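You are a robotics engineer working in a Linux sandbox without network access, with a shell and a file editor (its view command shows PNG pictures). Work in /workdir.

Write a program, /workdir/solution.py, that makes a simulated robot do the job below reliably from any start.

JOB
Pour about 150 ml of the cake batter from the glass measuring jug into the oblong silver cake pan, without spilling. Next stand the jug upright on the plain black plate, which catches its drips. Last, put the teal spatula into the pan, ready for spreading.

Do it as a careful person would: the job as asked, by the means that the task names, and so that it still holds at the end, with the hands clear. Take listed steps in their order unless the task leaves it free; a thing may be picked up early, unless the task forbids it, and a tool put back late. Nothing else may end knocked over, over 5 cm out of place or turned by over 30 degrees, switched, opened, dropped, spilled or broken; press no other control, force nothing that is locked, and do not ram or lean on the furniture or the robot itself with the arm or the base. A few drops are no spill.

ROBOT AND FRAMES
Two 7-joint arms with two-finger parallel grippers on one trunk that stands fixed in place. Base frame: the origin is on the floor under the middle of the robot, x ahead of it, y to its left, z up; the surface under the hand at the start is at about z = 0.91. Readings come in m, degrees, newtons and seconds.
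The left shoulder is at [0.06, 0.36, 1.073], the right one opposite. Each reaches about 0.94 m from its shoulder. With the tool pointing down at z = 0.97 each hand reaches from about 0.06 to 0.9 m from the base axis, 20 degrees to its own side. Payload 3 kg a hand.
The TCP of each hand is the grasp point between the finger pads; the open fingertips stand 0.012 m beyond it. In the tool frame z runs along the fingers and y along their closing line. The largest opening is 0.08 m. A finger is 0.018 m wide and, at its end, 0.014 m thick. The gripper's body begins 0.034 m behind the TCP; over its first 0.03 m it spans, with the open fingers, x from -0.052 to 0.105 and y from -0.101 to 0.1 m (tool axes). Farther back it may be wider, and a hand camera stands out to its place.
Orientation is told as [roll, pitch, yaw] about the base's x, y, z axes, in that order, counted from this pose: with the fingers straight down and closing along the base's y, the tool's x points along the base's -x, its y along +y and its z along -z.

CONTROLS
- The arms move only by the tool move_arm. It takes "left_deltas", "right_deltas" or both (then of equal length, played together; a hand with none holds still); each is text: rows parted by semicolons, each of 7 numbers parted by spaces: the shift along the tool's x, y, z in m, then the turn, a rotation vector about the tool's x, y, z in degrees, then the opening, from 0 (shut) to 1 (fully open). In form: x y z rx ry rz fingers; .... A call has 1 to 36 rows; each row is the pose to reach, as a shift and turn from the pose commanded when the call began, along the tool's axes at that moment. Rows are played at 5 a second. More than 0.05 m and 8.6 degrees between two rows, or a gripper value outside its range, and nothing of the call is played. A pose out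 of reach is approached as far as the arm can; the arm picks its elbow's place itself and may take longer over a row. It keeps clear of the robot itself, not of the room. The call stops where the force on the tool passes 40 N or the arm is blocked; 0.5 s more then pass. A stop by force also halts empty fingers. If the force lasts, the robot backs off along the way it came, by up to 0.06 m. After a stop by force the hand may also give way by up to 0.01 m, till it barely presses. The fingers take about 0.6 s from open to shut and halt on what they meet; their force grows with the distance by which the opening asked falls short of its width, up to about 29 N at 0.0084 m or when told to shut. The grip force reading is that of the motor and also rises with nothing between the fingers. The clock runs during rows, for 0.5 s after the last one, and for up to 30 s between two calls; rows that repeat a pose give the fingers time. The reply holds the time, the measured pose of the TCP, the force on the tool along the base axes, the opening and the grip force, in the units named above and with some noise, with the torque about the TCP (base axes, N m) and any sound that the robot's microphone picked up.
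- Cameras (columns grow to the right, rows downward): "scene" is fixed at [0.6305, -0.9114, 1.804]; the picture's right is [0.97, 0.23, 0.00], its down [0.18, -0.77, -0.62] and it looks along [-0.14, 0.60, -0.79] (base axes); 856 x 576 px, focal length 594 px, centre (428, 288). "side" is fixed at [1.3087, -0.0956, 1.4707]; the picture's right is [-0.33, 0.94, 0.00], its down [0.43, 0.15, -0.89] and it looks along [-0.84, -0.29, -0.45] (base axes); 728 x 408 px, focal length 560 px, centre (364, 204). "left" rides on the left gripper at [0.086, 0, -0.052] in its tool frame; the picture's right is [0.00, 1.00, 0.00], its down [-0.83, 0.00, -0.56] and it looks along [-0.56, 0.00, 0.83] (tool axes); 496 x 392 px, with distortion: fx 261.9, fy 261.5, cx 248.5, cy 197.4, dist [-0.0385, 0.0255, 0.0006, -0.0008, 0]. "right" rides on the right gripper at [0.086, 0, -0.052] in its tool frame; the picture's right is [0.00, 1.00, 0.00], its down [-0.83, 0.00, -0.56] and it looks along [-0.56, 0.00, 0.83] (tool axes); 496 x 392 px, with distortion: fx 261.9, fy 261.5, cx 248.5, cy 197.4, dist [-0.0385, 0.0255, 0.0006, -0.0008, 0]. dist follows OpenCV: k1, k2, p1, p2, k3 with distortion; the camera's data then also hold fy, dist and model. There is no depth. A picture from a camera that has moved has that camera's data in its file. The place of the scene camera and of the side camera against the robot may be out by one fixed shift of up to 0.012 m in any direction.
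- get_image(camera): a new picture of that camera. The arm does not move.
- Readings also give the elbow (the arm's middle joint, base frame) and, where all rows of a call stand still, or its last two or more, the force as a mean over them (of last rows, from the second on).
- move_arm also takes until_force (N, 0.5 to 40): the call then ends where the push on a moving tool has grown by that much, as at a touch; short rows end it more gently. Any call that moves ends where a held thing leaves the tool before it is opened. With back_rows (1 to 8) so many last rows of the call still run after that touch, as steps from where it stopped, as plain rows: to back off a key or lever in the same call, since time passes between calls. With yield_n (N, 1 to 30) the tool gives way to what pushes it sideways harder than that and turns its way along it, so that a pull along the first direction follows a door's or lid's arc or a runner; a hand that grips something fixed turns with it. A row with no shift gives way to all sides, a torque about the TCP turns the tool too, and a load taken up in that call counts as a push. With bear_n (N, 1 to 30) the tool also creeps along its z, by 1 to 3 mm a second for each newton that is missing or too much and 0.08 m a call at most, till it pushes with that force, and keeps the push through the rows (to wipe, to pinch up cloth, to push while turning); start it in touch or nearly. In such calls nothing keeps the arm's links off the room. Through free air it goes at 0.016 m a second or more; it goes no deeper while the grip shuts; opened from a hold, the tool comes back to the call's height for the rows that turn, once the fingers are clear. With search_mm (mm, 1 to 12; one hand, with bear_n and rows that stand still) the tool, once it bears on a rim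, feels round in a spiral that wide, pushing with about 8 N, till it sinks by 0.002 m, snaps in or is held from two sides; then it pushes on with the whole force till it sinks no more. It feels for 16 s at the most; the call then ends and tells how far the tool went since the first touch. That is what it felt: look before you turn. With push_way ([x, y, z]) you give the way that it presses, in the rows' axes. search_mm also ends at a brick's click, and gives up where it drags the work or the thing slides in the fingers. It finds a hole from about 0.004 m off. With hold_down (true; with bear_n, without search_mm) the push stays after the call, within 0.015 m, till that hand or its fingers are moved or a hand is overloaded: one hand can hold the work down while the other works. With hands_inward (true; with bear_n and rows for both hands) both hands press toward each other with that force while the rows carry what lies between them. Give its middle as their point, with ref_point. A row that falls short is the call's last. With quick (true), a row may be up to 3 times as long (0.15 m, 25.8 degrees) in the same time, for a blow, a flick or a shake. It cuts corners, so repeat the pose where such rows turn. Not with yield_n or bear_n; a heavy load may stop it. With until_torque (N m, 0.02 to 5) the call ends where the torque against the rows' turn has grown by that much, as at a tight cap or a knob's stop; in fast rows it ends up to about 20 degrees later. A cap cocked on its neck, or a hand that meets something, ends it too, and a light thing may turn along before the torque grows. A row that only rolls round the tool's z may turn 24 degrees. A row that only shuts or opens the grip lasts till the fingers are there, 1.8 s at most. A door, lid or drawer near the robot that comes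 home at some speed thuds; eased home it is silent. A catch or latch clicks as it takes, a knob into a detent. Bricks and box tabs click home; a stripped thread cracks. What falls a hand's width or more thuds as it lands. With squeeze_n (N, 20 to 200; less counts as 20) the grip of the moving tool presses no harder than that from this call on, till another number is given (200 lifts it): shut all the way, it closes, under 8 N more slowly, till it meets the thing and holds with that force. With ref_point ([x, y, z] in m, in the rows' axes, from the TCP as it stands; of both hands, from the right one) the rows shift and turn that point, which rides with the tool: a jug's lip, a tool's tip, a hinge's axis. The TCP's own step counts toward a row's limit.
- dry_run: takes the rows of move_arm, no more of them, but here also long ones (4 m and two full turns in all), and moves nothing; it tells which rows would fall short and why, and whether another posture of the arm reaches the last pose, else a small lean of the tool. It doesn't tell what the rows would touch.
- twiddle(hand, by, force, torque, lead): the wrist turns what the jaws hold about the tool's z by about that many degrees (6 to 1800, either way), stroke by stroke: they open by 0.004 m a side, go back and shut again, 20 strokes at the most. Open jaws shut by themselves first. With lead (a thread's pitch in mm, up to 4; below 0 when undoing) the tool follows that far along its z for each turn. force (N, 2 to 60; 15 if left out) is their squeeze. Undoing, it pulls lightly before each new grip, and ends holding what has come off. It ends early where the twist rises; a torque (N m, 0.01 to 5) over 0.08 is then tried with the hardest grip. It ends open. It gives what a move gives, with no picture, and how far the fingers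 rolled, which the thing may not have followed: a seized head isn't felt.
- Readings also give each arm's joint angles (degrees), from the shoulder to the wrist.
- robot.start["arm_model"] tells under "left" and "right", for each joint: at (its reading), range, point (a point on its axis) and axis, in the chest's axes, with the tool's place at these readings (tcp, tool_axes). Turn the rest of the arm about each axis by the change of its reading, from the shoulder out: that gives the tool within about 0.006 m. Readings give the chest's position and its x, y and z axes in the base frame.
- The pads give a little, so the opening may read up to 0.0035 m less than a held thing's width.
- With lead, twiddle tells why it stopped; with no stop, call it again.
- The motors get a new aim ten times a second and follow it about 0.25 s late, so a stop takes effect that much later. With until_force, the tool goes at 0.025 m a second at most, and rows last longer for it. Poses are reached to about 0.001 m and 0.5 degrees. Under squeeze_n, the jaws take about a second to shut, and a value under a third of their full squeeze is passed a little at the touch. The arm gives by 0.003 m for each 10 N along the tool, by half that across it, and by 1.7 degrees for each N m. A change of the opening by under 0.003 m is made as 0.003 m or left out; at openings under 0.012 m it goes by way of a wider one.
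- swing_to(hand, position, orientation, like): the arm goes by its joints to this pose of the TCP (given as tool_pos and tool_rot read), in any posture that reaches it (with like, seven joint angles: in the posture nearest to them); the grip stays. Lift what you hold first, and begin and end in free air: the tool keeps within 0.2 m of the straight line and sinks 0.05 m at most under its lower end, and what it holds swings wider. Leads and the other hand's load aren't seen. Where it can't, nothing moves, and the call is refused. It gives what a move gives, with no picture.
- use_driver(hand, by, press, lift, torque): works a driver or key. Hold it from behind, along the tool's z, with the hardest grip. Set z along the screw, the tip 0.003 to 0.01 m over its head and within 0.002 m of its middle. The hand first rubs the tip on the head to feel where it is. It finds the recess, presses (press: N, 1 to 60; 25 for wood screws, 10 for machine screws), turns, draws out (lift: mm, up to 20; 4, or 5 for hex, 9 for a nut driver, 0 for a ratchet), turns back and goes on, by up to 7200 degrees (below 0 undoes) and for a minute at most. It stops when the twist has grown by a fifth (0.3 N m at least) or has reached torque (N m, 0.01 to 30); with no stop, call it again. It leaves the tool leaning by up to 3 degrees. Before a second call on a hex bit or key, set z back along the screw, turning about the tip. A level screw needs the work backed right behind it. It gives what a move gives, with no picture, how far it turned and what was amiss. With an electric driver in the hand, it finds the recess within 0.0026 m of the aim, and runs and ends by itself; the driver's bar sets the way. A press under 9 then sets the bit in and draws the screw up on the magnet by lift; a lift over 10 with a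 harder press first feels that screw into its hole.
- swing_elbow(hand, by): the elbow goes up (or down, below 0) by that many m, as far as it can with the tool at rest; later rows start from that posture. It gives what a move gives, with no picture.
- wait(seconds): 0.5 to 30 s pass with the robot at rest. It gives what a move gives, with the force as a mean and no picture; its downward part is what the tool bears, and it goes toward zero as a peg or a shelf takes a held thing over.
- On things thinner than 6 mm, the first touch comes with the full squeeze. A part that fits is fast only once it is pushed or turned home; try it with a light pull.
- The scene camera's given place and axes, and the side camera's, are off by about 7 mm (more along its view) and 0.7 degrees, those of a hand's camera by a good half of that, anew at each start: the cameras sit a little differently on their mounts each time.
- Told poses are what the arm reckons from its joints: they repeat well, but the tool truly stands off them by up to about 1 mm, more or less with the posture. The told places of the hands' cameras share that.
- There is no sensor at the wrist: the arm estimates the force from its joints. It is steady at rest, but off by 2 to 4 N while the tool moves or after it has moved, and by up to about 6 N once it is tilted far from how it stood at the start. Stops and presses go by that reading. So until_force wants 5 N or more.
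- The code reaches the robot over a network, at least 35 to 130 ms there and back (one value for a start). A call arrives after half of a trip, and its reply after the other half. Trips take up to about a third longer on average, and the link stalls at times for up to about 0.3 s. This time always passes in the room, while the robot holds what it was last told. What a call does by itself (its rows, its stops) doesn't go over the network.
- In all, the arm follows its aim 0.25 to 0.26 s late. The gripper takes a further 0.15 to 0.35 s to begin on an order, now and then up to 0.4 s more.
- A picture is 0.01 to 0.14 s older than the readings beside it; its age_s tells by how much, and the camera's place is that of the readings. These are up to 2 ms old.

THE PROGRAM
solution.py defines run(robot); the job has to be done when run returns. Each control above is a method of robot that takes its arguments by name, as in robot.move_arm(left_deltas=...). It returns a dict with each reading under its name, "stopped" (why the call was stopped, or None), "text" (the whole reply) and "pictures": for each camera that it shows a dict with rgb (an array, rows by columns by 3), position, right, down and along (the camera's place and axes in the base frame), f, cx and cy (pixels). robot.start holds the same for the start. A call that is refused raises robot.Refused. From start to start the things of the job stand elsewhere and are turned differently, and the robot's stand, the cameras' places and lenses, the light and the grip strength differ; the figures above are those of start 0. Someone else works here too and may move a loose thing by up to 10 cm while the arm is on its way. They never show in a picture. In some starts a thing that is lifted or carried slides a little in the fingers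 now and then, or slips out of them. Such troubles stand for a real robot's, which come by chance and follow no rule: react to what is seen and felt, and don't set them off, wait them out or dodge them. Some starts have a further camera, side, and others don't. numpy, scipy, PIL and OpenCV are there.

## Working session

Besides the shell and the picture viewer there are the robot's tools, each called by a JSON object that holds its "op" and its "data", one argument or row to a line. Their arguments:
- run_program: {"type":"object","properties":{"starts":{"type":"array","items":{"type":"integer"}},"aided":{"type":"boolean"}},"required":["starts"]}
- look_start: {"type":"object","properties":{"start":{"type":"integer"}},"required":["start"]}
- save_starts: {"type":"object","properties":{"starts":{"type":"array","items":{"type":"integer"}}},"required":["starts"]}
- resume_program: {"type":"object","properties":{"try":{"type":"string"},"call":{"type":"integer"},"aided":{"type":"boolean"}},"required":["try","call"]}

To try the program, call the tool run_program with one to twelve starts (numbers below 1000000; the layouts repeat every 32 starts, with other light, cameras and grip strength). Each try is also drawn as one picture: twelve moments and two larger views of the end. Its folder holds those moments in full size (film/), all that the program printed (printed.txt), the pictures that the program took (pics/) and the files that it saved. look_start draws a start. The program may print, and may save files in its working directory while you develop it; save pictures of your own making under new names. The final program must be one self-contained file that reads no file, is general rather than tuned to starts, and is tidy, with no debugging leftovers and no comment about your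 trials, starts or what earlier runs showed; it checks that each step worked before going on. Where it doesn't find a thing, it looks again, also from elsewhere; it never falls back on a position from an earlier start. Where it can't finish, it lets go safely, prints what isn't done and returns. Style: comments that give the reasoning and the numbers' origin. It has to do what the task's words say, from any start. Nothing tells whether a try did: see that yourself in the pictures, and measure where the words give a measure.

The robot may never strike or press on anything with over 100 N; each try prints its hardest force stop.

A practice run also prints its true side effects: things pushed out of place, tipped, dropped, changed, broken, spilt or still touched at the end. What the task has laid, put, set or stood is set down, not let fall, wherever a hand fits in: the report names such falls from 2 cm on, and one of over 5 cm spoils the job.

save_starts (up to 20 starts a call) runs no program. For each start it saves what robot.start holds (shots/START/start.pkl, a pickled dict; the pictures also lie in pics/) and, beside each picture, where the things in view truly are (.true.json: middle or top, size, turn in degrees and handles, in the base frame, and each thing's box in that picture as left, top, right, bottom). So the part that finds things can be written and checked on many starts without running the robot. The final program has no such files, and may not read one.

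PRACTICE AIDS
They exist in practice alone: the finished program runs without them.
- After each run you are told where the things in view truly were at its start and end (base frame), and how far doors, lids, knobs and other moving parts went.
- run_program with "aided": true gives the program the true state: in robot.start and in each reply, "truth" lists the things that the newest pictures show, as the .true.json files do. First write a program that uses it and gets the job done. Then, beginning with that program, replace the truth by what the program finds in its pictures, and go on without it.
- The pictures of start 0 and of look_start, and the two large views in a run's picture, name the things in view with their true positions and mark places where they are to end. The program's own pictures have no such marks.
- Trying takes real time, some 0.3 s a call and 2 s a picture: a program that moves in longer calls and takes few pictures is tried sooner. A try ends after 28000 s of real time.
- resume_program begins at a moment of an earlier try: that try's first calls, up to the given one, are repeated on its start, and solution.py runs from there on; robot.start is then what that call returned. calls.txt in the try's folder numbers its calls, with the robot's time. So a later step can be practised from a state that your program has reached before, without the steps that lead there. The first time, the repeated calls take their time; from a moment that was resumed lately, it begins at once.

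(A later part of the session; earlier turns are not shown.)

```bash
cd /workdir; cat src/f_job.py
```

```text
# ---------------------------------------------------------------- the job

SHOULDER = np.array([0.06, -0.36, 1.073])       # the right one, from the task
LEFT_REST = tool_pose((0.40, 0.22, 1.30))       # out of the right arm's way
LEFT_YAWS = (-35, -50, -25, -35, -50)           # from there it sees the pan past the right hand
# Spots to look over the counter from 0.5 m, and the hand's yaw for each.  Together they cover its reach.
OVERVIEWS = [((0.64, -0.33), 0), ((0.88, -0.44), 0), ((0.70, -0.20), -25), ((0.55, -0.42), 0), ((0.60, -0.05), 20)]
# The outline of the gripper's body, in tool axes: a bar along the closing line, and the camera.
HAND = np.array([(x, y, 0) for x in (-0.04, 0.04) for y in np.linspace(-0.1, 0.1, 9)] + [(0.105, 0, 0)])

# The jug is wider than the fingers open, and it swings in a grip on its handle.  So its wall is pinched,
# as near the handle as the fingers fit, where it stays on top while the jug is tipped.
PINCH_BEARING = 34.0
SLIDE_LIMIT = 0.010                 # a third of the wall that is between the fingers
MOVED = 0.007                       # more than two close views of a thing that stands still differ by
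WIDTHS = {'jug': (0.002, 0.012), 'spatula': (0.007, 0.032)}     # about the 4 mm wall and the 14 mm handle
CARRY_Z = PAN_RIM_Z + 0.045         # of the jug's foot; it clears the rim even if it slides to the fingertips
POUR_SPOT = np.array([-0.055, 0.0, PUDDLE_Z])   # in the pan's frame; the puddle stays 20 mm off the walls
POUR_HEADING = -110.0               # of the spout: toward the robot's right, where the wrist can tip farthest
READY_TILT = 35.0                   # nothing runs yet; a half-full jug begins to pour at about 50 degrees

BALANCE_X = 0.025                   # on the spatula; gripped elsewhere, it swings down in the fingers
SPATULA_CARRY_Z = 1.046             # it clears the pan's rim even if it slides 10 mm and tips 15 degrees
SPATULA_SLANT = 23.0                # at this angle it lies flat on the pan's floor of 0.304 by 0.202 m


def pouring(spot, tilt):
    """The jug's pose with its lip over the spot and its lowest point 25 mm above the pan's rim."""
    R = turn('z', POUR_HEADING) @ turn('y', tilt)
    foot = R @ ((JUG_OUTER, 0, 0) - JUG_LIP)
    return Pose(np.r_[spot[:2], PAN_RIM_Z + 0.025 - min(foot[2], 0)] - R @ JUG_LIP, R)


def spatula_grip(axes, miss=0.0):
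    """The tool's pose on the spatula, that far from its balance point toward the blade.  At this height
    the fingertips, 12 mm beyond the TCP, stand on what it lies on."""
    return Pose((BALANCE_X + miss, 0, 0.012 - SPATULA_Z), axes)


def strains_wrist(tool):
    """Whether the pose takes the right wrist to within 15 degrees of the end of its turn."""
    return abs(tool_yaw(tool) - MID_YAW) > 150


def same_place(a, b):
    """Whether two poses agree as well as the left camera can tell from 0.4 m; it isn't calibrated."""
    return apart(a, b) < 0.015 and angle_between(a, b) < 4


def hand_fits(tool, pan):
    """Whether the hand comes down to this pose 5 mm clear of the pan's rim and the foot of its wall."""
    rim, outward = PAN_RIM.outline(200)
    x, y, z = (tool.inverse() @ pan)(np.r_[rim, rim - 0.017 * outward - PAN_DEPTH * UP]).T
    # Bar, camera and fingers as boxes in tool axes, each with the margin added.
    bar, camera = (abs(x) < 0.045) & (abs(y) < 0.105), (abs(x - 0.07) < 0.04) & (abs(y) < 0.03)
    fingers = (abs(x) < 0.018) & (abs(y) < 0.04)
    return not np.any(((bar | camera) & (z < -0.029)) | (fingers & (z < 0.022)))


class Job:
    def __init__(self, robot):
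        self.robot, self.right, self.left = robot, Arm(robot, 'right'), Arm(robot, 'left')
        self.overviews = list(OVERVIEWS)
        self.pan = self.plate = self.jug = None         # where they were last seen or left
        self.pan_seen = None                            # the pan in the left camera's last view of it
        self.depth = 0.04                               # of the batter in the jug; a first guess
        self.puddle, self.radius = POUR_SPOT, 0.0       # of the batter in the pan, in the pan's frame
        self.load = self.grip = self.home = None        # what is held, the tool's pose on it, where it stood
        self.pinch = None                               # how the jug sits in the fingers
        self.blocked_bearing = None                     # the side of the handle where a pinch has failed
        self.fallen = None                              # what has slipped out of the fingers
        self.spot, self.tilt = None, 0.0                # where the jug's lip is kept over, and its tilt

    def search(self, name, find):
        """Look over the counter from one place after another, till the thing shows."""
        self.right.opening = 0.0
        for spot, yaw in self.overviews:
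            found = find(self.right.look(np.r_[spot, COUNTER_Z], 0.5, yaw))
            if found is not None:
                return found
        raise Trouble(f'the {name} is nowhere to be seen')

    def confirm_pan(self, view):
        """The pan as the left camera sees it, if it still stands where it was.  One view may take the
        floor's edge for the rim, so a new place is noted only when two views in a row agree on it."""
        view.hide(self.right.pose(np.r_[HAND - (0, 0, 0.034), HAND - (0, 0, 0.12)]))
        pan, before = find_pan(view, self.pan), self.pan_seen
        log('left', self.left.pose.p, off('pan', pan), DBG[-1], in_hand(self))
        self.pan_seen = pan
        if pan is None or same_place(pan, self.pan):
            return pan
        if before is not None and same_place(pan, before):
            self.pan = level_pose(*pan.p[:2], PAN_RIM_Z, pan.yaw)
            self.left.move(LEFT_REST)
        return None

    # ---- holding things

    @property
    def held(self):
        return self.right.pose @ self.grip.inverse()

    def close_on(self, name):
        """Shut the fingers, and check by their opening that they have met the thing."""
        self.right.set_fingers(0.0)
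        log('closed on', name, self.right.width, self.right.pose.p)
        if not WIDTHS[name][0] < self.right.width < WIDTHS[name][1]:
            raise Trouble(f'the fingers did not close on the {name}')

    def feel_hold(self):
        if self.right.width < WIDTHS[self.load][0]:
            self.fallen, self.load = self.load, None
            raise Trouble(f'the {self.fallen} has slipped out of the fingers')

    def carry(self, goal, speed=0.14, rate=36.0, slide_limit=np.inf):
        """Take what is held to the goal, in legs of about 3 s with a check of the hold after each."""
        for _ in range(8):
            path = self.right.path(goal @ self.grip, speed, rate, self.grip.inverse().p)
            leg = path if len(path) < 22 else path[:15]
            stopped = self.right.play(leg)
            self.feel_hold()
            if self.load == 'jug' and self.held.tilt < 12:
                bearing, slide, twist = self.pinch.follow(self.right.picture(), self.depth)
                self.grip = jug_grip(bearing, slide, twist)
                log_grip(self, (bearing, slide, twist))
                if slide > slide_limit:
                    raise Trouble('the jug has slid too far in the fingers')
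            if self.right.is_at(path[-1]):
                return
            # The robot also stops when the held thing merely slides; that is no reason to give up.
            if not self.right.is_at(leg[-1]) and 'held' not in str(stopped):
                break
        raise Trouble(f'the {self.load} did not get there ({stopped or "out of reach"})')

    def let_go(self, opening):
        """Open the fingers and draw them straight out."""
        self.right.set_fingers(opening)
        self.load = None
        self.right.play(self.right.path(self.right.pose @ Pose((0, 0, -0.06)), speed=0.08))

    def set_down(self, goal, too_high=np.inf):
        """Lower what is held till it rests, and let it go, unless it has met something that far above the goal."""
        if self.right.touch_down(goal @ self.grip, 0.004) > too_high:
            raise Trouble(f'something is under the {self.load}')
        if self.load == 'jug':
            self.jug = level_pose(*self.held.p[:2], goal.p[2], self.held.yaw)
        log('set down', self.load, (1000 * (self.held.p - goal.p)).round(1), round(self.held.tilt, 1), self.right.reply['right_wrist_force'])
        self.let_go(0.04 if self.load == 'jug' else 0.03)

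    # ---- taking the jug

    def measure_jug(self):
        """Find the jug from afar, then measure it in four close views, which also calibrate the camera."""
        batter = self.search('jug', lambda view: find_batter(view, self.pan, self.depth))
        self.right.opening = OPEN
        views = [self.right.look(batter.p + 0.02 * UP, 0.28, yaw, pitch)
                 for yaw, pitch in ((45, 0), (0, 25), (-20, -15), (-75, -5))]
        mount, misfit = calibrate_mount(views, batter.p)
        # The specks are found to a fraction of the plan's 1 mm cell, so a larger misfit means false matches.
        if misfit < 0.001:
            self.right.mount = mount
        for view in views:
            view.correct(self.right.mount)
        ground = PLATE_WELL_Z if apart(batter, self.plate) < 0.06 else COUNTER_Z
        jug, depth, match = find_jug(views, (*batter.p[:2], ground), self.depth)
        log('jug', off('jug', jug), 'match %.2f V %.0f misfit %.2f' % (match, volume(depth), misfit * 1000), (1000 * mount).round(1))
        if match < PRINT_SHOWS:
            raise Trouble('the jug is not where it seemed to be')
        self.jug, self.depth = jug, depth
        return jug

    def take_jug(self):
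        """Pinch the jug's wall beside the handle and lift it, with a look before and after the fingers shut."""
        jug = self.measure_jug()

        def drawback(bearing):
            # Toward the pan nothing stands as high as the hand.  The wrist's range and an earlier touch weigh more.
            tool = jug @ jug_grip(bearing)
            spread = np.linalg.norm((tool(HAND) - self.pan.p)[:, :2], axis=1).max()
            return spread + 2 * strains_wrist(tool) + (bearing == self.blocked_bearing)

        bearing = min(-PINCH_BEARING, PINCH_BEARING, key=drawback)
        tool = jug @ jug_grip(bearing)
        above = tool @ Pose((0, 0, -0.07))
        self.right.opening = 0.04
        self.right.move(above.shifted(0.04 * UP))
        self.right.move(above)
        seen, match = refit_jug([self.right.picture()], jug, self.depth)
        log('pre-grasp', bearing, round(tool_yaw(tool)), off('jug', seen), 'match %.2f' % match)
        if match < PRINT_SHOWS or apart(seen, jug) > MOVED:
            raise Trouble('the jug was moved')
        if self.right.play(self.right.path(tool, speed=0.025), until_force=10) or not self.right.is_at(tool):
            self.blocked_bearing = bearing
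            raise Trouble('the way to the jug is not free')
        self.close_on('jug')
        self.pinch = Pinch(self.right.picture(), bearing, self.depth)
        log('pinch', self.pinch.error.round(4), 'match %.2f' % self.pinch.match)
        # This close the fingers hide much of the print, so it matches less well than from afar.
        if self.pinch.match < 0.2 or abs(self.pinch.error[0]) > 7:
            self.blocked_bearing = bearing
            raise Trouble('the jug does not sit in the fingers as it should')
        self.load, self.grip, self.home = 'jug', jug_grip(bearing), jug
        self.carry(jug.shifted(0.015 * UP), speed=0.03, slide_limit=SLIDE_LIMIT)
        self.carry(level_pose(*jug.p[:2], CARRY_Z, jug.yaw), speed=0.08, slide_limit=SLIDE_LIMIT)

    # ---- pouring

    def over_pan(self):
        """The upright jug's pose before and after the pour: its spout is over the pan, where drips belong."""
        return level_pose(*(self.pan.p[:2] + (-0.1, -0.03)), CARRY_Z, POUR_HEADING)

    def tip(self, tilt, rate):
        """Tip the jug about its lip."""
        tilts = np.linspace(self.tilt, tilt, int(abs(tilt - self.tilt) / rate / ROW_TIME) + 2)[1:]
        stopped = self.right.play([pouring(self.spot, t) @ self.grip for t in tilts])
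        self.tilt = self.held.tilt if stopped else tilt
        self.feel_hold()

    def see_puddle(self, view, pan):
        """Bring the puddle's measure up to date.  Gives whether it shows."""
        middle, radius, share = measure_puddle(view, pan(self.puddle), self.radius)
        log('  puddle t %.1f tilt %.1f V %.1f share %.2f' % (self.right.reply['time'], self.tilt, puddle_ml(radius), share), (1000 * pan.inverse()(middle)[:2]).round(), in_hand(self))
        # The stream hides part of the edge, but less than 40 %; a disc under 8 mm may be a mere glint.
        shows = share > 0.6 and radius > 0.008
        if shows:
            self.puddle, self.radius = pan.inverse()(middle), radius
        return shows

    def let_run(self, pan, blind_tilt):
        """Tip on till the wanted amount is as good as in the pan, or the puddle can't be followed.
        If no puddle has shown by blind_tilt, the jug is tipped back, to be watched from another side."""
        self.tip(45, 10)        # just short of where it begins to run
        times, amounts, unseen = [], [], 0
        while self.tilt < 110 and len(times) < 100:
            unseen = 0 if self.see_puddle(self.left.picture(), pan) else unseen + 1
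            times, amounts = times + [self.right.reply['time']], amounts + [puddle_ml(self.radius)]
            flow = (amounts[-1] - amounts[-3:][0]) / max(times[-1] - times[-3:][0], 0.5)
            # About a second's flow and 2.5 ml still arrive while the jug is tipped back.
            if amounts[-1] + flow + 2.5 > WANTED_ML or (unseen > 1 and (self.radius or self.tilt > blind_tilt)):
                break
            # The flow (ml/s) is eased off toward the end.  0.4 degrees a step make up for the sinking level.
            wanted = np.clip((WANTED_ML - amounts[-1]) / 5, 2.5, 10)
            self.tip(self.tilt + np.clip(0.4 + 0.3 * (wanted - flow), -2, 2), 12)
        self.tip(READY_TILT, 30)
        self.robot.wait(seconds=1)

    def pour(self):
        """The right hand tips the jug while the left hand's camera measures the puddle that grows in the pan."""
        self.left.move(LEFT_REST)
        self.pan = self.search('pan', find_pan)
        self.plate = self.search('plate', find_plate)
        log('pan', off('pan', self.pan), 'plate', off('plate', self.plate))
        self.take_jug()
        total = volume(self.depth) + puddle_ml(self.radius)
        self.carry(self.over_pan(), slide_limit=SLIDE_LIMIT)
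        for rounds, yaw in enumerate(LEFT_YAWS):
            self.spot = self.pan(self.puddle)
            self.carry(pouring(self.spot, READY_TILT), rate=25)
            self.tilt = READY_TILT
            view = self.left.look(self.spot, 0.40, yaw, -6)
            pan = self.confirm_pan(view)
            if pan is None:
                continue
            self.see_puddle(view, pan)
            if puddle_ml(self.radius) < ENOUGH_ML:
                # By 64 degrees a jug that holds 200 ml has begun to pour; later rounds allow for less.
                self.let_run(pan, 64 + 3 * rounds)
            shows = self.see_puddle(self.left.picture(), pan)
            self.depth = batter_depth(total - puddle_ml(self.radius))
            if shows and puddle_ml(self.radius) > ENOUGH_ML:
                print(f'Poured {puddle_ml(self.radius):.0f} ml.')
                self.left.move(LEFT_REST)
                self.right_jug()
                return
        raise Trouble(f'only {puddle_ml(self.radius):.0f} ml show in the pan')

    def right_jug(self):
        """Bring the jug upright again."""
        self.carry(self.over_pan())
        self.tilt = 0.0

    # ---- standing the jug on the plate

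    def by_plate(self, offset):
        """The jug's pose at an offset (away from the shoulder, sideways, up) from the plate's middle.  The
        plate can lie at the very end of the arm's reach, so the jug is held from the shoulder's side."""
        frame = level_pose(*self.plate.p[:2], PLATE_WELL_Z, heading(self.plate.p - SHOULDER))
        return frame @ level_pose(*offset, 180 - heading(self.grip.p))

    def plate_behind(self, view, jug, needed=PLATE_SURE):
        """The plate, looked for round a jug that may hide part of it."""
        view.hide(batter_body(jug, self.depth))
        return find_plate(view, (jug.p, 0.3), needed)

    def aim_at_plate(self):
        """Look at the plate past the jug, then bring the jug close over it.  Gives where it is to stand."""
        for height in (CARRY_Z - PLATE_WELL_Z, 0.2):
            self.carry(self.by_plate((-0.08, -0.015, height)))
            plate = self.plate_behind(self.right.picture(), self.held)
            log('  plate', off('plate', plate))
            if plate is not None:
                break
        else:
            raise Trouble('the plate is not where it was')
        self.plate = plate
        # Out of reach, the jug may stand 18 mm short and still on the flat of the plate, and go in leaning.
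        for short, lean in ((0, 0), (0.006, 0), (0.012, 0), (0.012, 1.5), (0.014, 3), (0.016, 5), (0.018, 8)):
            goal = self.by_plate((-short, 0, JUG_OUTER * np.sin(np.radians(lean))))
            sideways = turn('z', heading(plate.p - SHOULDER))[:, 1]
            goal = Pose(goal.p, Rotation.from_rotvec(-lean * sideways, degrees=True).as_matrix() @ goal.R)
            if self.right.reaches(goal.shifted(0.04 * UP) @ self.grip):
                break
        log('short', short, lean)
        self.carry(goal.shifted(0.03 * UP))
        return goal

    def jug_is_on_plate(self):
        self.right.opening = OPEN
        for yaw, pitch in ((0, 20), (-30, -10), (25, 0)):
            view = self.right.look(self.jug.p + 0.04 * UP, 0.3, yaw, pitch)
            jug, match = refit_jug([view], self.jug, self.depth)
            log('standing jug', off('jug', jug), 'match %.2f' % match)
            plate = self.plate_behind(view, jug, PLATE_LIKELY)
            # Within 30 mm of the middle the jug's foot is on the plate's flat.
            if match > PRINT_SHOWS and plate is not None and apart(jug, plate) < 0.03:
                return True
        return False

    def stand_jug(self):
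        """Set the jug down on the plate.  If it had to be put down before, it is taken up again."""
        if self.load is None:
            self.plate = self.search('plate', lambda view: self.plate_behind(view, self.jug))
            self.take_jug()
        goal = self.aim_at_plate()
        # From here the jug hides most of the plate, but enough shows to tell whether it has been moved.
        plate = self.plate_behind(self.right.picture(), self.held, PLATE_LIKELY)
        if plate is None or apart(plate, self.plate) > 0.02:
            goal = self.aim_at_plate()
        self.set_down(goal, too_high=0.008)
        self.right.move(self.right.pose.shifted((-0.05, 0, 0.05)))
        if not self.jug_is_on_plate():
            raise Trouble('the jug does not stand on the plate')

    # ---- the spatula

    def measure_spatula(self):
        """Its pose, and the tool's axes on it.  After a fall it may lean on the pan, so it is seen from two sides."""
        rough = self.search('spatula', find_spatula)
        # The camera goes on the blade's side, unless the wrist can't turn so.
        axes = min(turn('z', 180) @ TOOL_DOWN, TOOL_DOWN, key=lambda R: strains_wrist(rough @ Pose(R=R)))
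        self.right.opening = 0.03
        views = [self.right.look(rough((BALANCE_X, side, 0)), 0.28, tool_yaw(rough @ Pose(R=axes)), 28)
                 for side in (-0.06, 0.06)]
        fits = [find_spatula(view, rough.p[2]) for view in views]
        spatula = place_spatula(views, fits) if all(fits) else None
        log('spatula', off('spatula', rough), [off('spatula', fit) for fit in fits], off('spatula', spatula), np.round(DBG[-1], 2))
        if spatula is None or not -0.01 < spatula(SPATULA_ENDS)[:, 2].min() - COUNTER_Z < 0.09:
            raise Trouble('the spatula is not where it seemed to be')
        # Within the two views' error of the counter, it lies flat on it.
        if spatula.p[2] < COUNTER_Z + 0.015:
            spatula = level_pose(*spatula.p[:2], COUNTER_Z + SPATULA_Z, spatula.yaw)
        return spatula, axes

    def push_clear(self, spatula, shift):
        """Beside the pan the hand has no room across the handle, but it has along it.  So the shut fingers
        push the spatula by one end, that far along its length."""
        way = np.sign(shift) * spatula.R[:, 0]
        # The fingers come down 10 mm off its end, with the camera on the side away from the pan.
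        spot = spatula.p - 0.18 * way + (0.012 - SPATULA_Z) * UP
        tool = max((tool_pose(spot, spatula.yaw + side) for side in (-90, 90)),
                   key=lambda tool: np.linalg.norm(tool(CAMERA_AT) - self.pan.p) - strains_wrist(tool))
        if not hand_fits(tool, self.pan):
            raise Trouble('there is no room for the hand beside the pan')
        self.right.opening = 0.0
        self.right.move(tool.shifted(0.15 * UP))
        self.right.move(tool.shifted(0.02 * UP), speed=0.1)
        if self.right.touch_down(tool, 0.002, beyond=0.003) > 0.004:
            raise Trouble('something lies at the end of the spatula')
        goal = self.right.pose.shifted((abs(shift) + 0.01) * way)
        self.right.play(self.right.path(goal, speed=0.025), until_force=10)
        log('  pushed', shift, self.right.pose.p - tool.p)
        self.right.move(self.right.pose.shifted(0.1 * UP - 0.005 * way), speed=0.1)

    def take_spatula(self):
        """Close the fingers on the handle, as near its balance point as the pan leaves room for the hand."""
        spatula, axes = self.measure_spatula()
        free = [miss for miss in np.arange(-50, 51) / 100 if hand_fits(spatula @ spatula_grip(axes, miss), self.pan)]
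        miss = min(free, key=abs, default=0.0)
        # Within 15 mm of that point it stays level in the fingers.  Else it is first moved, with 15 mm to spare.
        if abs(miss) > 0.015 and spatula.p[2] < COUNTER_Z + 0.01:
            self.push_clear(spatula, miss + 0.015 * np.sign(miss))
            spatula, axes = self.measure_spatula()
        # A lean of 7 degrees lifts one end of the hand over the rim, should the spatula lie off-centre in the pan.
        choices = product(np.arange(-16, 4) / 100, (0, -7, 7))
        for miss, lean in sorted(choices, key=lambda choice: abs(choice[0]) + abs(choice[1]) / 500):
            grip = spatula_grip(axes, miss)
            tool = spatula @ grip @ Pose(R=turn('x', lean))
            if hand_fits(tool, self.pan):
                break
        else:
            raise Trouble('there is no room for the hand beside the pan')
        self.right.move(tool @ Pose((0, 0, -0.1)))
        self.right.move(tool @ Pose((0, 0, -0.05)))
        seen = refit_spatula(self.right.picture(), spatula)
        log('  pre-grasp', grip.p, lean, off('spatula', seen), np.round(DBG[-1], 2))
        # From the handle's side the fingers hide the blade, and the check is left to their closing.
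        if axes[0, 0] > 0 and (seen is None or apart(seen, spatula) > MOVED):
            raise Trouble('the spatula was moved')
        self.right.move(tool @ Pose((0, 0, -0.015)), speed=0.06)
        self.right.touch_down(tool, 0.002, beyond=0.006)
        self.close_on('spatula')
        self.load, self.grip = 'spatula', grip
        self.home = self.held

    def in_pan(self):
        """The spatula's pose on the pan's floor: its blade in the batter, the hand midway between the long walls."""
        def drawback(pose):
            return abs(tool_yaw(pose @ self.grip) - self.right.yaw) + 360 * strains_wrist(pose @ self.grip)

        poses = [level_pose(0, 0, SPATULA_Z + 0.002 - PAN_DEPTH, 180 + side * SPATULA_SLANT) for side in (-1, 1)]
        return min((self.pan @ pose.shifted((0.003, -pose(self.grip.p)[1], 0)) for pose in poses), key=drawback)

    def spatula_is_in_pan(self, yaw):
        """Look at the pan, note where it stands, and tell whether both ends of the spatula are inside its rim."""
        self.right.opening = OPEN
        view = self.right.look(self.pan.p, 0.4, yaw)
        pan = find_pan(view, self.pan) or self.search('pan', find_pan)
        self.pan = level_pose(*pan.p[:2], PAN_RIM_Z, pan.yaw)
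        log('pan', off('pan', pan), 'right camera V %.1f' % puddle_ml(measure_puddle(view, pan(self.puddle), self.radius)[1]))
        spatula = find_spatula(view)
        log('in pan?', off('spatula', spatula))
        return spatula is not None and PAN_RIM.distance((pan.inverse() @ spatula)(SPATULA_ENDS)).max() < 0

    def lay_spatula(self):
        """Lay the spatula flat in the pan.  If it has fallen in, it is taken up once more and laid properly."""
        fallen, self.fallen = self.fallen, None
        if self.spatula_is_in_pan(0) and fallen != 'spatula':
            return
        self.take_spatula()
        # The blade fills the right camera's picture, so the left one makes sure of the pan.
        for yaw in LEFT_YAWS:
            self.left.aim(self.pan.p, 0.46, yaw - 15, -6)
            goal = self.in_pan()
            for over in (self.held, goal):
                self.carry(level_pose(*over.p[:2], SPATULA_CARRY_Z, over.yaw), speed=0.16, rate=40)
            if self.confirm_pan(self.left.picture()):
                break
        else:
            raise Trouble('the pan is not where it was')
        self.carry(goal.shifted(0.025 * UP), speed=0.1)
        self.set_down(goal, too_high=0.02)
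        self.left.move(LEFT_REST)
        self.right.move(self.right.pose.shifted(0.08 * UP))
        if not (self.spatula_is_in_pan(0) or self.spatula_is_in_pan(-25)):
            raise Trouble('the spatula does not lie in the pan')

    # ---- when something goes wrong

    def put_back(self):
        """Take what is held back to where it stood."""
        if self.tilt:
            self.right_jug()
        height = self.held.p[2] if apart(self.held, self.home) < 0.02 else max(self.held.p[2], CARRY_Z)
        self.carry(level_pose(*self.held.p[:2], height, self.held.yaw), speed=0.08)
        self.carry(level_pose(*self.home.p[:2], height, self.home.yaw))
        self.carry(self.home.shifted(0.015 * UP), speed=0.08)
        self.set_down(self.home)

    def recover(self):
        """Leave the right hand empty, open and well above everything."""
        self.left.play(self.left.path(LEFT_REST))
        if self.load is None and self.right.pose.p[2] < 1.1:
            self.let_go(0.04)
        elif self.load is not None:
            try:
                self.put_back()
            except (Trouble, self.robot.Refused):
                if self.load is not None:
                    self.set_down(level_pose(*self.held.p[:2], COUNTER_Z, self.held.yaw))
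        self.tilt = 0.0
        self.right.play(self.right.path(self.right.pose.shifted(np.clip(1.2 - self.right.pose.p[2], 0, 0.15) * UP)))
        self.overviews.append(self.overviews.pop(0))

    def attempt(self, step):
        """Give the step six tries, each with a fresh look from another place."""
        for _ in range(6):
            try:
                step()
                return True
            except (Trouble, self.robot.Refused, ValueError) as trouble:    # the last: a fit has broken down
                log('TROUBLE', self.right.reply['time'], trouble)
                print(f'Trouble: {trouble}.')
                self.recover()
        return False


def run(robot):
    job = Job(robot)
    steps = [('pouring the batter', job.pour), ('standing the jug on the plate', job.stand_jug),
             ('putting the spatula into the pan', job.lay_spatula)]
    while steps and job.attempt(steps[0][1]):
        steps.pop(0)
    print(f'Not done: {"; ".join(name for name, _ in steps)}.' if steps else 'All done.')
```

```bash
cd /workdir; cat src/a_head.py src/c_jug.py src/e_arm.py
```

```text
"""Pour 150 ml of batter into the cake pan, stand the jug on the black plate, lay the spatula in the pan.

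The right hand does the work, and its camera the measuring.  Lengths are in m, angles in degrees
and volumes in ml.  The things' shapes were measured in pictures; their places are always looked up.
"""
from itertools import product

import cv2
import numpy as np
from scipy.optimize import least_squares
from scipy.spatial.transform import Rotation

WANTED_ML = 150.0
ENOUGH_ML = 138.0                           # a second pour adds about 10 ml at the least
COUNTER_Z = 0.91                            # from the task
UP = np.array([0.0, 0.0, 1.0])
TOOL_DOWN = np.diag([-1.0, 1.0, -1.0])      # the tool's axes at orientation [0, 0, 0]
CAMERA_AT = np.array([0.086, 0.0, -0.052])  # the hand camera's place and line of sight, in tool axes
CAMERA_ALONG = np.array([-0.562, 0.0, 0.827])


class Trouble(Exception):
    """A step can't be finished."""


# ---------------------------------------------------------------- geometry

def turn(axis, degrees):
    return Rotation.from_euler(axis, degrees, degrees=True).as_matrix()


def heading(vector):
    return np.degrees(np.arctan2(vector[1], vector[0]))


def wrap(angle, middle=0.0):
    return (angle - middle + 180) % 360 - 180 + middle


class Pose:
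    """A place p and axes R.  Poses chain with @ and carry points when called."""

    def __init__(self, p=(0, 0, 0), R=np.eye(3)):
        self.p, self.R = np.array(p, float), np.array(R, float)

    def __matmul__(self, other):
        return Pose(self(other.p), self.R @ other.R)

    def __call__(self, points):
        return np.asarray(points, float) @ self.R.T + self.p

    def inverse(self):
        return Pose(-self.R.T @ self.p, self.R.T)

    def shifted(self, by):
        return Pose(self.p + by, self.R)

    def nudged(self, step):
        """Shifted by step[:3] and turned by the rotation vector step[3:] (radians), in its own axes."""
        return self @ Pose(step[:3], Rotation.from_rotvec(step[3:6]).as_matrix())

    @property
    def yaw(self):
        return heading(self.R[:, 0])

    @property
    def tilt(self):
        return np.degrees(np.arccos(min(1.0, self.R[2, 2])))


def level_pose(x, y, z, yaw):
    return Pose((x, y, z), turn('z', yaw))


def angle_between(a, b):
    return np.degrees(Rotation.from_matrix(a.R.T @ b.R).magnitude())


def apart(a, b):
    """The distance of two poses, seen from above."""
    return np.linalg.norm((a.p - b.p)[:2])


# ---------------------------------------------------------------- the jug

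# The jug's frame: origin under the middle of its foot, x toward the spout, z up.  Its wall is a cone.
JUG_FLARE = 0.125                       # growth of the radius with height
JUG_OUTER, JUG_INNER = 0.0472, 0.0435   # the wall's radii, carried down to z = 0
JUG_FLOOR = 0.005
JUG_LIP = np.array([0.071, 0.0, 0.108])
PRINT_SHOWS = 0.35                      # the print explains over half of the red detail, a wrong pose a fifth

# Clear glass hardly shows, so the jug is tracked by its two red scales.  For each: its bearing from
# the spout, the heights of its long and short bars, and its lettering as boxes (from and to in degrees
# beside the spine, middle height and half height in mm).
JUG_SCALES = (
    (-49.4, (24.6, 41.6, 56.1, 70.2), (16.5, 33.8, 49.2, 63.1),
     [(-14.6, 15.0, 88.6, 6.5), (-24.0, -18.4, 70.2, 5.3), (-41.4, -38.4, 56.1, 5.3), (-33.4, -18.4, 56.1, 5.3),
      (-21.4, -18.0, 41.6, 5.3), (-34.2, -18.8, 24.6, 5.3)]
     + [(a, b, z, 4.0) for z in (56.1, 70.2) for a, b in ((20.4, 27.8), (30.8, 39.4))]
     + [(a, b, z, 4.0) for z in (24.6, 41.6) for a, b in ((21.4, 26.2), (29.2, 38.0))]),
    (108.2, (20.0, 35.2, 48.8, 61.0, 72.8), (12.0, 27.8, 42.2, 55.0, 67.0),
     [(-7.8, 8.4, 87.0, 6.2), (-34.5, -17.8, 20.0, 5.6)]
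     + [(-38.2, -17.4, z, 5.6) for z in (35.2, 48.8, 61.0, 72.8)]
     + [(a, b, z, 4.0) for z in (48.8, 61.0, 72.8) for a, b in ((20.0, 27.8), (30.0, 38.8))]
     + [(a, b, z, 4.0) for z in (20.0, 35.2) for a, b in ((20.6, 25.4), (28.0, 37.0))]))


def jug_ink():
    """The red print as points 0.5 mm apart: their places, outward normals and inked areas."""
    bearing, z = np.meshgrid(np.arange(-180, 180, 0.5), np.arange(5, 100, 0.5))
    ink = np.zeros_like(z)
    for spine, long_bars, short_bars, letters in JUG_SCALES:
        strokes = ([(-15.3, 15.3, h, 1.8) for h in long_bars] + [(-9.3, 9.3, h, 1.1) for h in short_bars]
                   + [(-1.1, 1.1, 45.0, 33.0)])
        for boxes, cover in ((letters, 0.75), (strokes, 1.0)):
            for a, b, h, half in boxes:
                inside = (bearing >= spine + a) & (bearing <= spine + b)
                ink = np.maximum(ink, cover * inside * np.clip((half - abs(z - h)) / 0.5 + 0.5, 0, 1))
    bearing, z, ink = np.radians(bearing[ink > 0]), z[ink > 0] / 1000, ink[ink > 0]
    radius = JUG_OUTER + JUG_FLARE * z
    normals = np.c_[np.cos(bearing), np.sin(bearing), np.full_like(z, -JUG_FLARE)]
    return np.c_[normals[:, :2] * radius[:, None], z], normals, ink * radius * np.radians(0.5) * 0.0005


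INK_POINTS, INK_NORMALS, INK_AREAS = jug_ink()


def volume(depth):
    """What the jug holds when the batter stands at this height."""
    top, floor = JUG_INNER + JUG_FLARE * depth, JUG_INNER + JUG_FLARE * JUG_FLOOR
    return 1e6 * np.pi * (top ** 3 - floor ** 3) / (3 * JUG_FLARE)


def batter_depth(ml):
    """The inverse of volume."""
    depths = np.linspace(JUG_FLOOR, JUG_LIP[2], 50)
    return float(np.interp(ml, volume(depths), depths))


def redness(view):
    return (view.rgb[..., 0] - view.rgb[..., 1]) / (view.grey + 20)


def ink_in_view(view, jug, depth, every=1):
    """Pixels and projected areas of the ink that the batter doesn't hide; which of it is on the near wall."""
    points = jug(INK_POINTS[::every])
    sight = view.pose.p - points
    facing = np.sum(sight * (INK_NORMALS[::every] @ jug.R.T), axis=1)
    shown = (facing > 0) | (points[:, 2] > jug((0, 0, depth))[2])
    distance = np.maximum(-sight @ view.pose.R[:, 2], 0.02)
    area = INK_AREAS[::every] * every * shown * np.abs(facing) * view.focal[0] ** 2 / distance ** 3
    return view.project(points), area, facing > 0


class PrintMatch:
    """Compares a view with the print as it would look, both cut to detail of the strokes' size."""

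    def __init__(self, view, jug, depth, sigma):
        self.view, self.depth, self.sigma = view, depth, sigma
        pixels = ink_in_view(view, jug, depth, 7)[0]
        size = np.array(view.grey.shape[::-1])
        self.corner = np.clip(pixels.min(axis=0) - 25, 0, size - 8).astype(int)
        far = np.clip(pixels.max(axis=0) + 25, self.corner + 8, size).astype(int)
        window = np.s_[self.corner[1]:far[1], self.corner[0]:far[0]]
        self.clear = view.clear[window]
        self.seen = self.detail(blur(redness(view)[window], sigma))
        self.used = (blur(sum(self.draw(jug)), 2 + sigma) > 0.03) & (self.clear > 0)

    def detail(self, image):
        wide = 3 + 2 * self.sigma
        return image - blur(image * self.clear, wide) / (blur(self.clear, wide) + 1e-6)

    def draw(self, jug):
        """The share of each pixel that ink covers, on the near and on the far wall."""
        pixels, area, near = ink_in_view(self.view, jug, self.depth)
        height, width = self.clear.shape
        pixels = pixels - self.corner
        inside = np.all((pixels >= 0) & (pixels < (width - 1, height - 1)), axis=1)
        cell, part = pixels[inside].astype(int), pixels[inside] % 1
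        index = (near[inside] * height + cell[:, 1]) * width + cell[:, 0]
        total = sum(np.bincount(index + dx + dy * width,
                                area[inside] * abs(1 - dx - part[:, 0]) * abs(1 - dy - part[:, 1]), 2 * height * width)
                    for dx in (0, 1) for dy in (0, 1))
        return total.reshape(2, height, width).astype(np.float32)

    def compare(self, jug):
        """The misfit at each pixel, and the share of the view's detail that the print explains."""
        seen = self.seen[self.used]
        if len(seen) < 100:
            return np.zeros(len(seen)), 0.0
        # The camera smears colour by about a pixel.  Far ink is paler, so each wall gets its own gain.
        drawn = np.array([self.detail(blur(wall, np.hypot(self.sigma, 1.0)))[self.used] for wall in self.draw(jug)])
        gains = np.maximum(np.linalg.solve(drawn @ drawn.T + 1e-2 * np.eye(2), drawn @ seen), 0)
        misfit = (seen - gains @ drawn) / seen.std()
        return misfit, 1 - np.mean(misfit ** 2)


def fit_print(views, place, depth, spread, sigmas=(2.5, 0.7)):
    """Lay the print onto the views.  place(step, view) is the jug's pose for a step from the first guess,
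    spread how large that step's parts may be expected to be.  Gives the step and the match (0 to 1)."""
    spread = np.array(spread)
    step, match = np.zeros(len(spread)), 0.0
    for sigma in sigmas:
        matches = [PrintMatch(view, place(step * spread, view), depth, sigma) for view in views]

        def misfit(x):
            # Neighbouring pixels err alike, so about 100 of them count as one measurement.
            return np.concatenate([0.1 * m.compare(place(x * spread, m.view))[0] for m in matches] + [x])

        def slopes(x):
            here = misfit(x)
            return np.array([(misfit(x + 0.02 * e) - here) / 0.02 for e in np.eye(len(x))]).T

        step = least_squares(misfit, step, slopes, loss='soft_l1', f_scale=0.3, max_nfev=10, xtol=1e-3, ftol=1e-4).x
        match = np.mean([m.compare(place(step * spread, m.view))[1] for m in matches])
    return step * spread, match


def batter_body(jug, depth):
    """Points round the part of the upright jug that can't be seen through."""
    return jug(np.concatenate([circle(JUG_OUTER + JUG_FLARE * z + 0.003).outline(24)[0] + z * UP for z in (0, depth)]))


def read_depth(views, jug):
    """The batter's height in the standing jug: where its surface meets the far wall with a step in brightness.
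    The near side doesn't count, as the surface meets the batter's own flank there."""
    depths, bearing = np.arange(0.007, 0.08, 0.0002), np.radians(np.arange(0, 360, 3.0))[:, None]
    out = np.stack([np.cos(bearing), np.sin(bearing), 0 * bearing], axis=-1)
    edge = jug.p + (JUG_INNER + JUG_FLARE * depths)[:, None] * out + depths[:, None] * UP
    steps, counted = 0.0, 20.0      # the head start keeps a few stray points from winning
    for view in views:
        sight = edge - view.pose.p
        beside = 1.3 * out * np.linalg.norm(sight, axis=-1, keepdims=True) / view.focal[0]      # 1.3 pixels
        counts = view.sees(edge - beside) & view.sees(edge + beside) & (np.sum(sight * out, axis=-1) > 0)
        # Green tells pale batter from the red print as well as from a dark ground.
        green = np.log(blur(view.rgb[..., 1], 0.6) + 15)
        step = view.sample(green, edge - beside) - view.sample(green, edge + beside)
        steps, counted = steps + (np.tanh(step / 0.25) * counts).sum(axis=0), counted + counts.sum(axis=0)
    return depths[blur((steps / counted)[None], 1.5).argmax()]


def refit_jug(views, jug, depth, sigmas=(2.5, 0.7)):
    """The standing jug's pose by its print, from a guess that is good to a few mm, and the match."""
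    def place(step, view=None):
        return level_pose(*(jug.p + step[:3]), jug.yaw + step[3])

    step, match = fit_print(views, place, depth, (0.003, 0.003, 0.002, 3), sigmas)
    DBG.append(step)
    return place(step * (1, 1, 0, 1)), match


def find_jug(views, place, depth):
    """The jug's pose, its batter's height and the print's match, from rough ideas of the first two."""
    jugs = [level_pose(*place, yaw) for yaw in range(0, 360, 4)]
    score = np.zeros(len(jugs))
    for view in views:
        red = blur(redness(view), 2.0) - blur(redness(view), 8.0)
        for k, jug in enumerate(jugs):
            pixels, area, _ = ink_in_view(view, jug, depth, 11)
            score[k] += area @ cv2.remap(red, pixels[None].astype(np.float32), None, cv2.INTER_LINEAR)[0]
    # The two scales look alike and lie 158 degrees apart, so the runner-up from elsewhere is tried as well.
    first = jugs[score.argmax()]
    second = jugs[np.argmax([s if angle_between(jug, first) > 40 else -np.inf for s, jug in zip(score, jugs)])]
    fits = [refit_jug(views, jug, depth, (2.5,)) for jug in (first, second)]
    DBG.append([m for _, m in fits])
    jug = max(fits, key=lambda fit: fit[1])[0]
    depth = read_depth(views, jug)
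    jug, match = refit_jug(views, jug, depth, (0.7,))
    return jug, read_depth(views, jug), match


def jug_grip(bearing, slide=0.0, twist=0.0):
    """The tool's pose on the jug: it pinches the wall so many degrees beside the handle, leaning as the
    wall does.  At 0.078 m the hand just clears the rim; the wall may have slid down and twisted since."""
    on_wall = Pose((-0.055, 0, 0.078), turn('y', -7) @ turn('z', 90) @ TOOL_DOWN)
    return Pose(R=turn('z', bearing)) @ on_wall @ Pose((0, 0, -slide), turn('y', twist))


def follow_grip(view, seat, depth, farthest):
    """How the held jug sits in the fingers (jug_grip's arguments), and the print's match.  It was last
    seen at seat, and may have slid down as far as the farthest."""
    def fit(guess):
        step, match = fit_print([view], lambda step, _: place(guess + step), depth, (4, 0.003, 2), (2.5,))
        return guess + step, match

    def place(seat):
        return view.tool @ jug_grip(*seat).inverse()

    # The scale matches itself 17 mm farther on almost as well, so the two best slides are both fitted.
    coarse = PrintMatch(view, place((seat[0], 0.008, seat[2])), depth, 3.0)
    guesses = [np.array([seat[0] + roll, slide, seat[2]])
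               for slide in np.arange(-0.006, farthest, 0.0015) for roll in (-2, 2)]
    guesses.sort(key=lambda guess: -coarse.compare(place(guess))[1])
    others = [guess for guess in guesses if abs(guess[1] - guesses[0][1]) > 0.01]
    return max(map(fit, guesses[:1] + others[:1]), key=lambda pair: pair[1])


class Pinch:
    """Follows how the jug sits in the fingers.  The view before it is lifted tells the camera's error."""

    def __init__(self, view, bearing, depth):
        seat = np.array([bearing, 0.0, 0.0])
        self.seen, self.match = follow_grip(view, seat, depth, 0.007)
        self.error = self.seen - seat

    def follow(self, view, depth):
        seen, match = follow_grip(view, self.seen, depth, 0.042)
        DBG.append(match)
        if match > 0.6 * self.match:
            self.seen = seen
        return self.seen - self.error


# ---------------------------------------------------------------- the arms

OPEN = 0.08
ROW_TIME = 0.2
MID_YAW = 40.0      # the right wrist turns about 165 degrees to either side of this yaw


def tool_yaw(pose):
    """The part of the tool's turn that is about the vertical."""
    _, _, z, w = Rotation.from_matrix(pose.R @ TOOL_DOWN).as_quat()
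    return wrap(np.degrees(2 * np.arctan2(z, w)), MID_YAW)


def tool_pose(place, yaw=0.0, pitch=0.0):
    return Pose(place, turn('z', yaw) @ turn('y', pitch) @ TOOL_DOWN)


def viewpoint(target, distance, yaw, pitch):
    """The tool's pose with its camera aimed at the target.  At pitch 34 it looks straight down."""
    pose = tool_pose(target, yaw, pitch)
    return pose.shifted(-pose.R @ (distance * CAMERA_ALONG + CAMERA_AT))


class Arm:
    """Moves are worked out from the measured pose, so that stops and sag leave no error behind."""

    def __init__(self, robot, side):
        self.robot, self.side, self.reply = robot, side, robot.start
        self.opening = OPEN
        self.yaw = tool_yaw(self.pose)      # counted on through full turns, as the wrist does
        self.mount = np.zeros(6)

    @property
    def pose(self):
        return Pose(self.reply[f'{self.side}_tool_pos'], turn('xyz', self.reply[f'{self.side}_tool_rot']) @ TOOL_DOWN)

    @property
    def width(self):
        return self.reply[f'{self.side}_gripper_width']

    def rows(self, poses):
        """The poses as the argument of move_arm or dry_run."""
        steps = [self.pose.inverse() @ pose for pose in poses]
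        rows = [(*s.p, *Rotation.from_matrix(s.R).as_rotvec(degrees=True), self.opening / OPEN) for s in steps]
        return {f'{self.side}_deltas': ';'.join(' '.join(f'{value:.5f}' for value in row) for row in rows)}

    def path(self, goal, speed=0.22, rate=40.0, about=np.zeros(3)):
        """Poses a row apart that take the tool's point 'about' straight to its goal, easing in and out.
        The yaw goes the way that the wrist can, which may be the long way round."""
        start, swing = self.pose, tool_yaw(goal) - self.yaw
        rest = Rotation.from_matrix(start.R.T @ turn('z', -swing) @ goal.R).as_rotvec()
        angle, shift = abs(swing) + np.degrees(np.linalg.norm(rest)), goal(about) - start(about)
        length = np.linalg.norm(shift) + np.radians(angle) * np.linalg.norm(about)
        count = int(max(length / speed, angle / rate) / ROW_TIME) + 2
        steps = np.r_[0.5, np.ones(count - 2), 0.5] if count > 2 else np.ones(1)
        poses = []
        for part in np.cumsum(steps) / steps.sum():
            R = turn('z', part * swing) @ start.R @ Rotation.from_rotvec(part * rest).as_matrix()
            poses.append(Pose(start(about) + part * shift - R @ about, R))
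        return poses

    def play(self, poses, **options):
        """Play the poses as rows.  Gives why that was stopped, or None."""
        for first in range(0, len(poses), 36):
            part = poses[first:first + 36]
            self.reply = self.robot.move_arm(**self.rows(part), **options)
            nearest = int(np.argmin([angle_between(pose, self.pose) for pose in part]))
            for pose in part[:nearest] + [self.pose]:
                self.yaw = wrap(tool_yaw(pose), self.yaw)
            if self.reply['stopped']:
                return self.reply['stopped']
        return None

    def is_at(self, goal):
        # The arm gives by 3 mm for each 10 N and 1.7 degrees for each N m; the bounds allow for a load.
        return np.linalg.norm(self.pose.p - goal.p) < 0.008 and angle_between(self.pose, goal) < 4

    def move(self, goal, **pace):
        stopped = self.play(self.path(goal, **pace))
        if not self.is_at(goal):
            raise Trouble(f'the {self.side} hand fell short ({stopped or "out of reach"})')

    def reaches(self, goal):
        """Whether the arm can follow the path there, by a dry run of at most 36 of its poses."""
        poses = self.path(goal)
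        return 'fall short' not in self.robot.dry_run(**self.rows(poses[::-len(poses) // 36][::-1]))['text']

    def touch_down(self, goal, close, beyond=0.02):
        """Lower the tool toward the goal till it touches, and ease off.  Gives how far above the goal that was."""
        for _ in range(4):
            before = self.pose.p[2]
            self.play(self.path(goal.shifted(-beyond * UP), speed=0.012), until_force=5)
            height = self.pose.p[2] - goal.p[2]
            log('  touch', round(1000 * height, 1), self.reply[f'{self.side}_wrist_force'])
            # The force reading wanders by up to 4 N, so an early stop counts only if the next push gets no lower.
            if height < close or self.pose.p[2] > before - 0.0015:
                break
        self.play([self.pose.shifted(0.001 * UP)])
        return height

    def set_fingers(self, opening):
        # Up to 0.75 s pass before the fingers begin, and they take 0.6 s.
        self.opening = opening
        self.play([self.pose] * 6)

    def picture(self):
        return View(self.robot.get_image(camera=self.side)['pictures'][self.side], self.width, self.mount)

    def aim(self, target, distance, yaw, pitch):
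        """Point the camera at the target.  Where the view asked for is out of reach, a flatter or a farther one."""
        for farther, lean in product((0, 0.05, 0.1), np.arange(pitch, -21, -6)):
            pose = viewpoint(target, distance + farther, yaw, lean)
            if self.reaches(pose.shifted(0.015 * UP)):
                self.play(self.path(pose) + [pose])
                return

    def look(self, target, distance, yaw=0.0, pitch=20.0):
        self.aim(target, distance, yaw, pitch)
        return self.picture()
```

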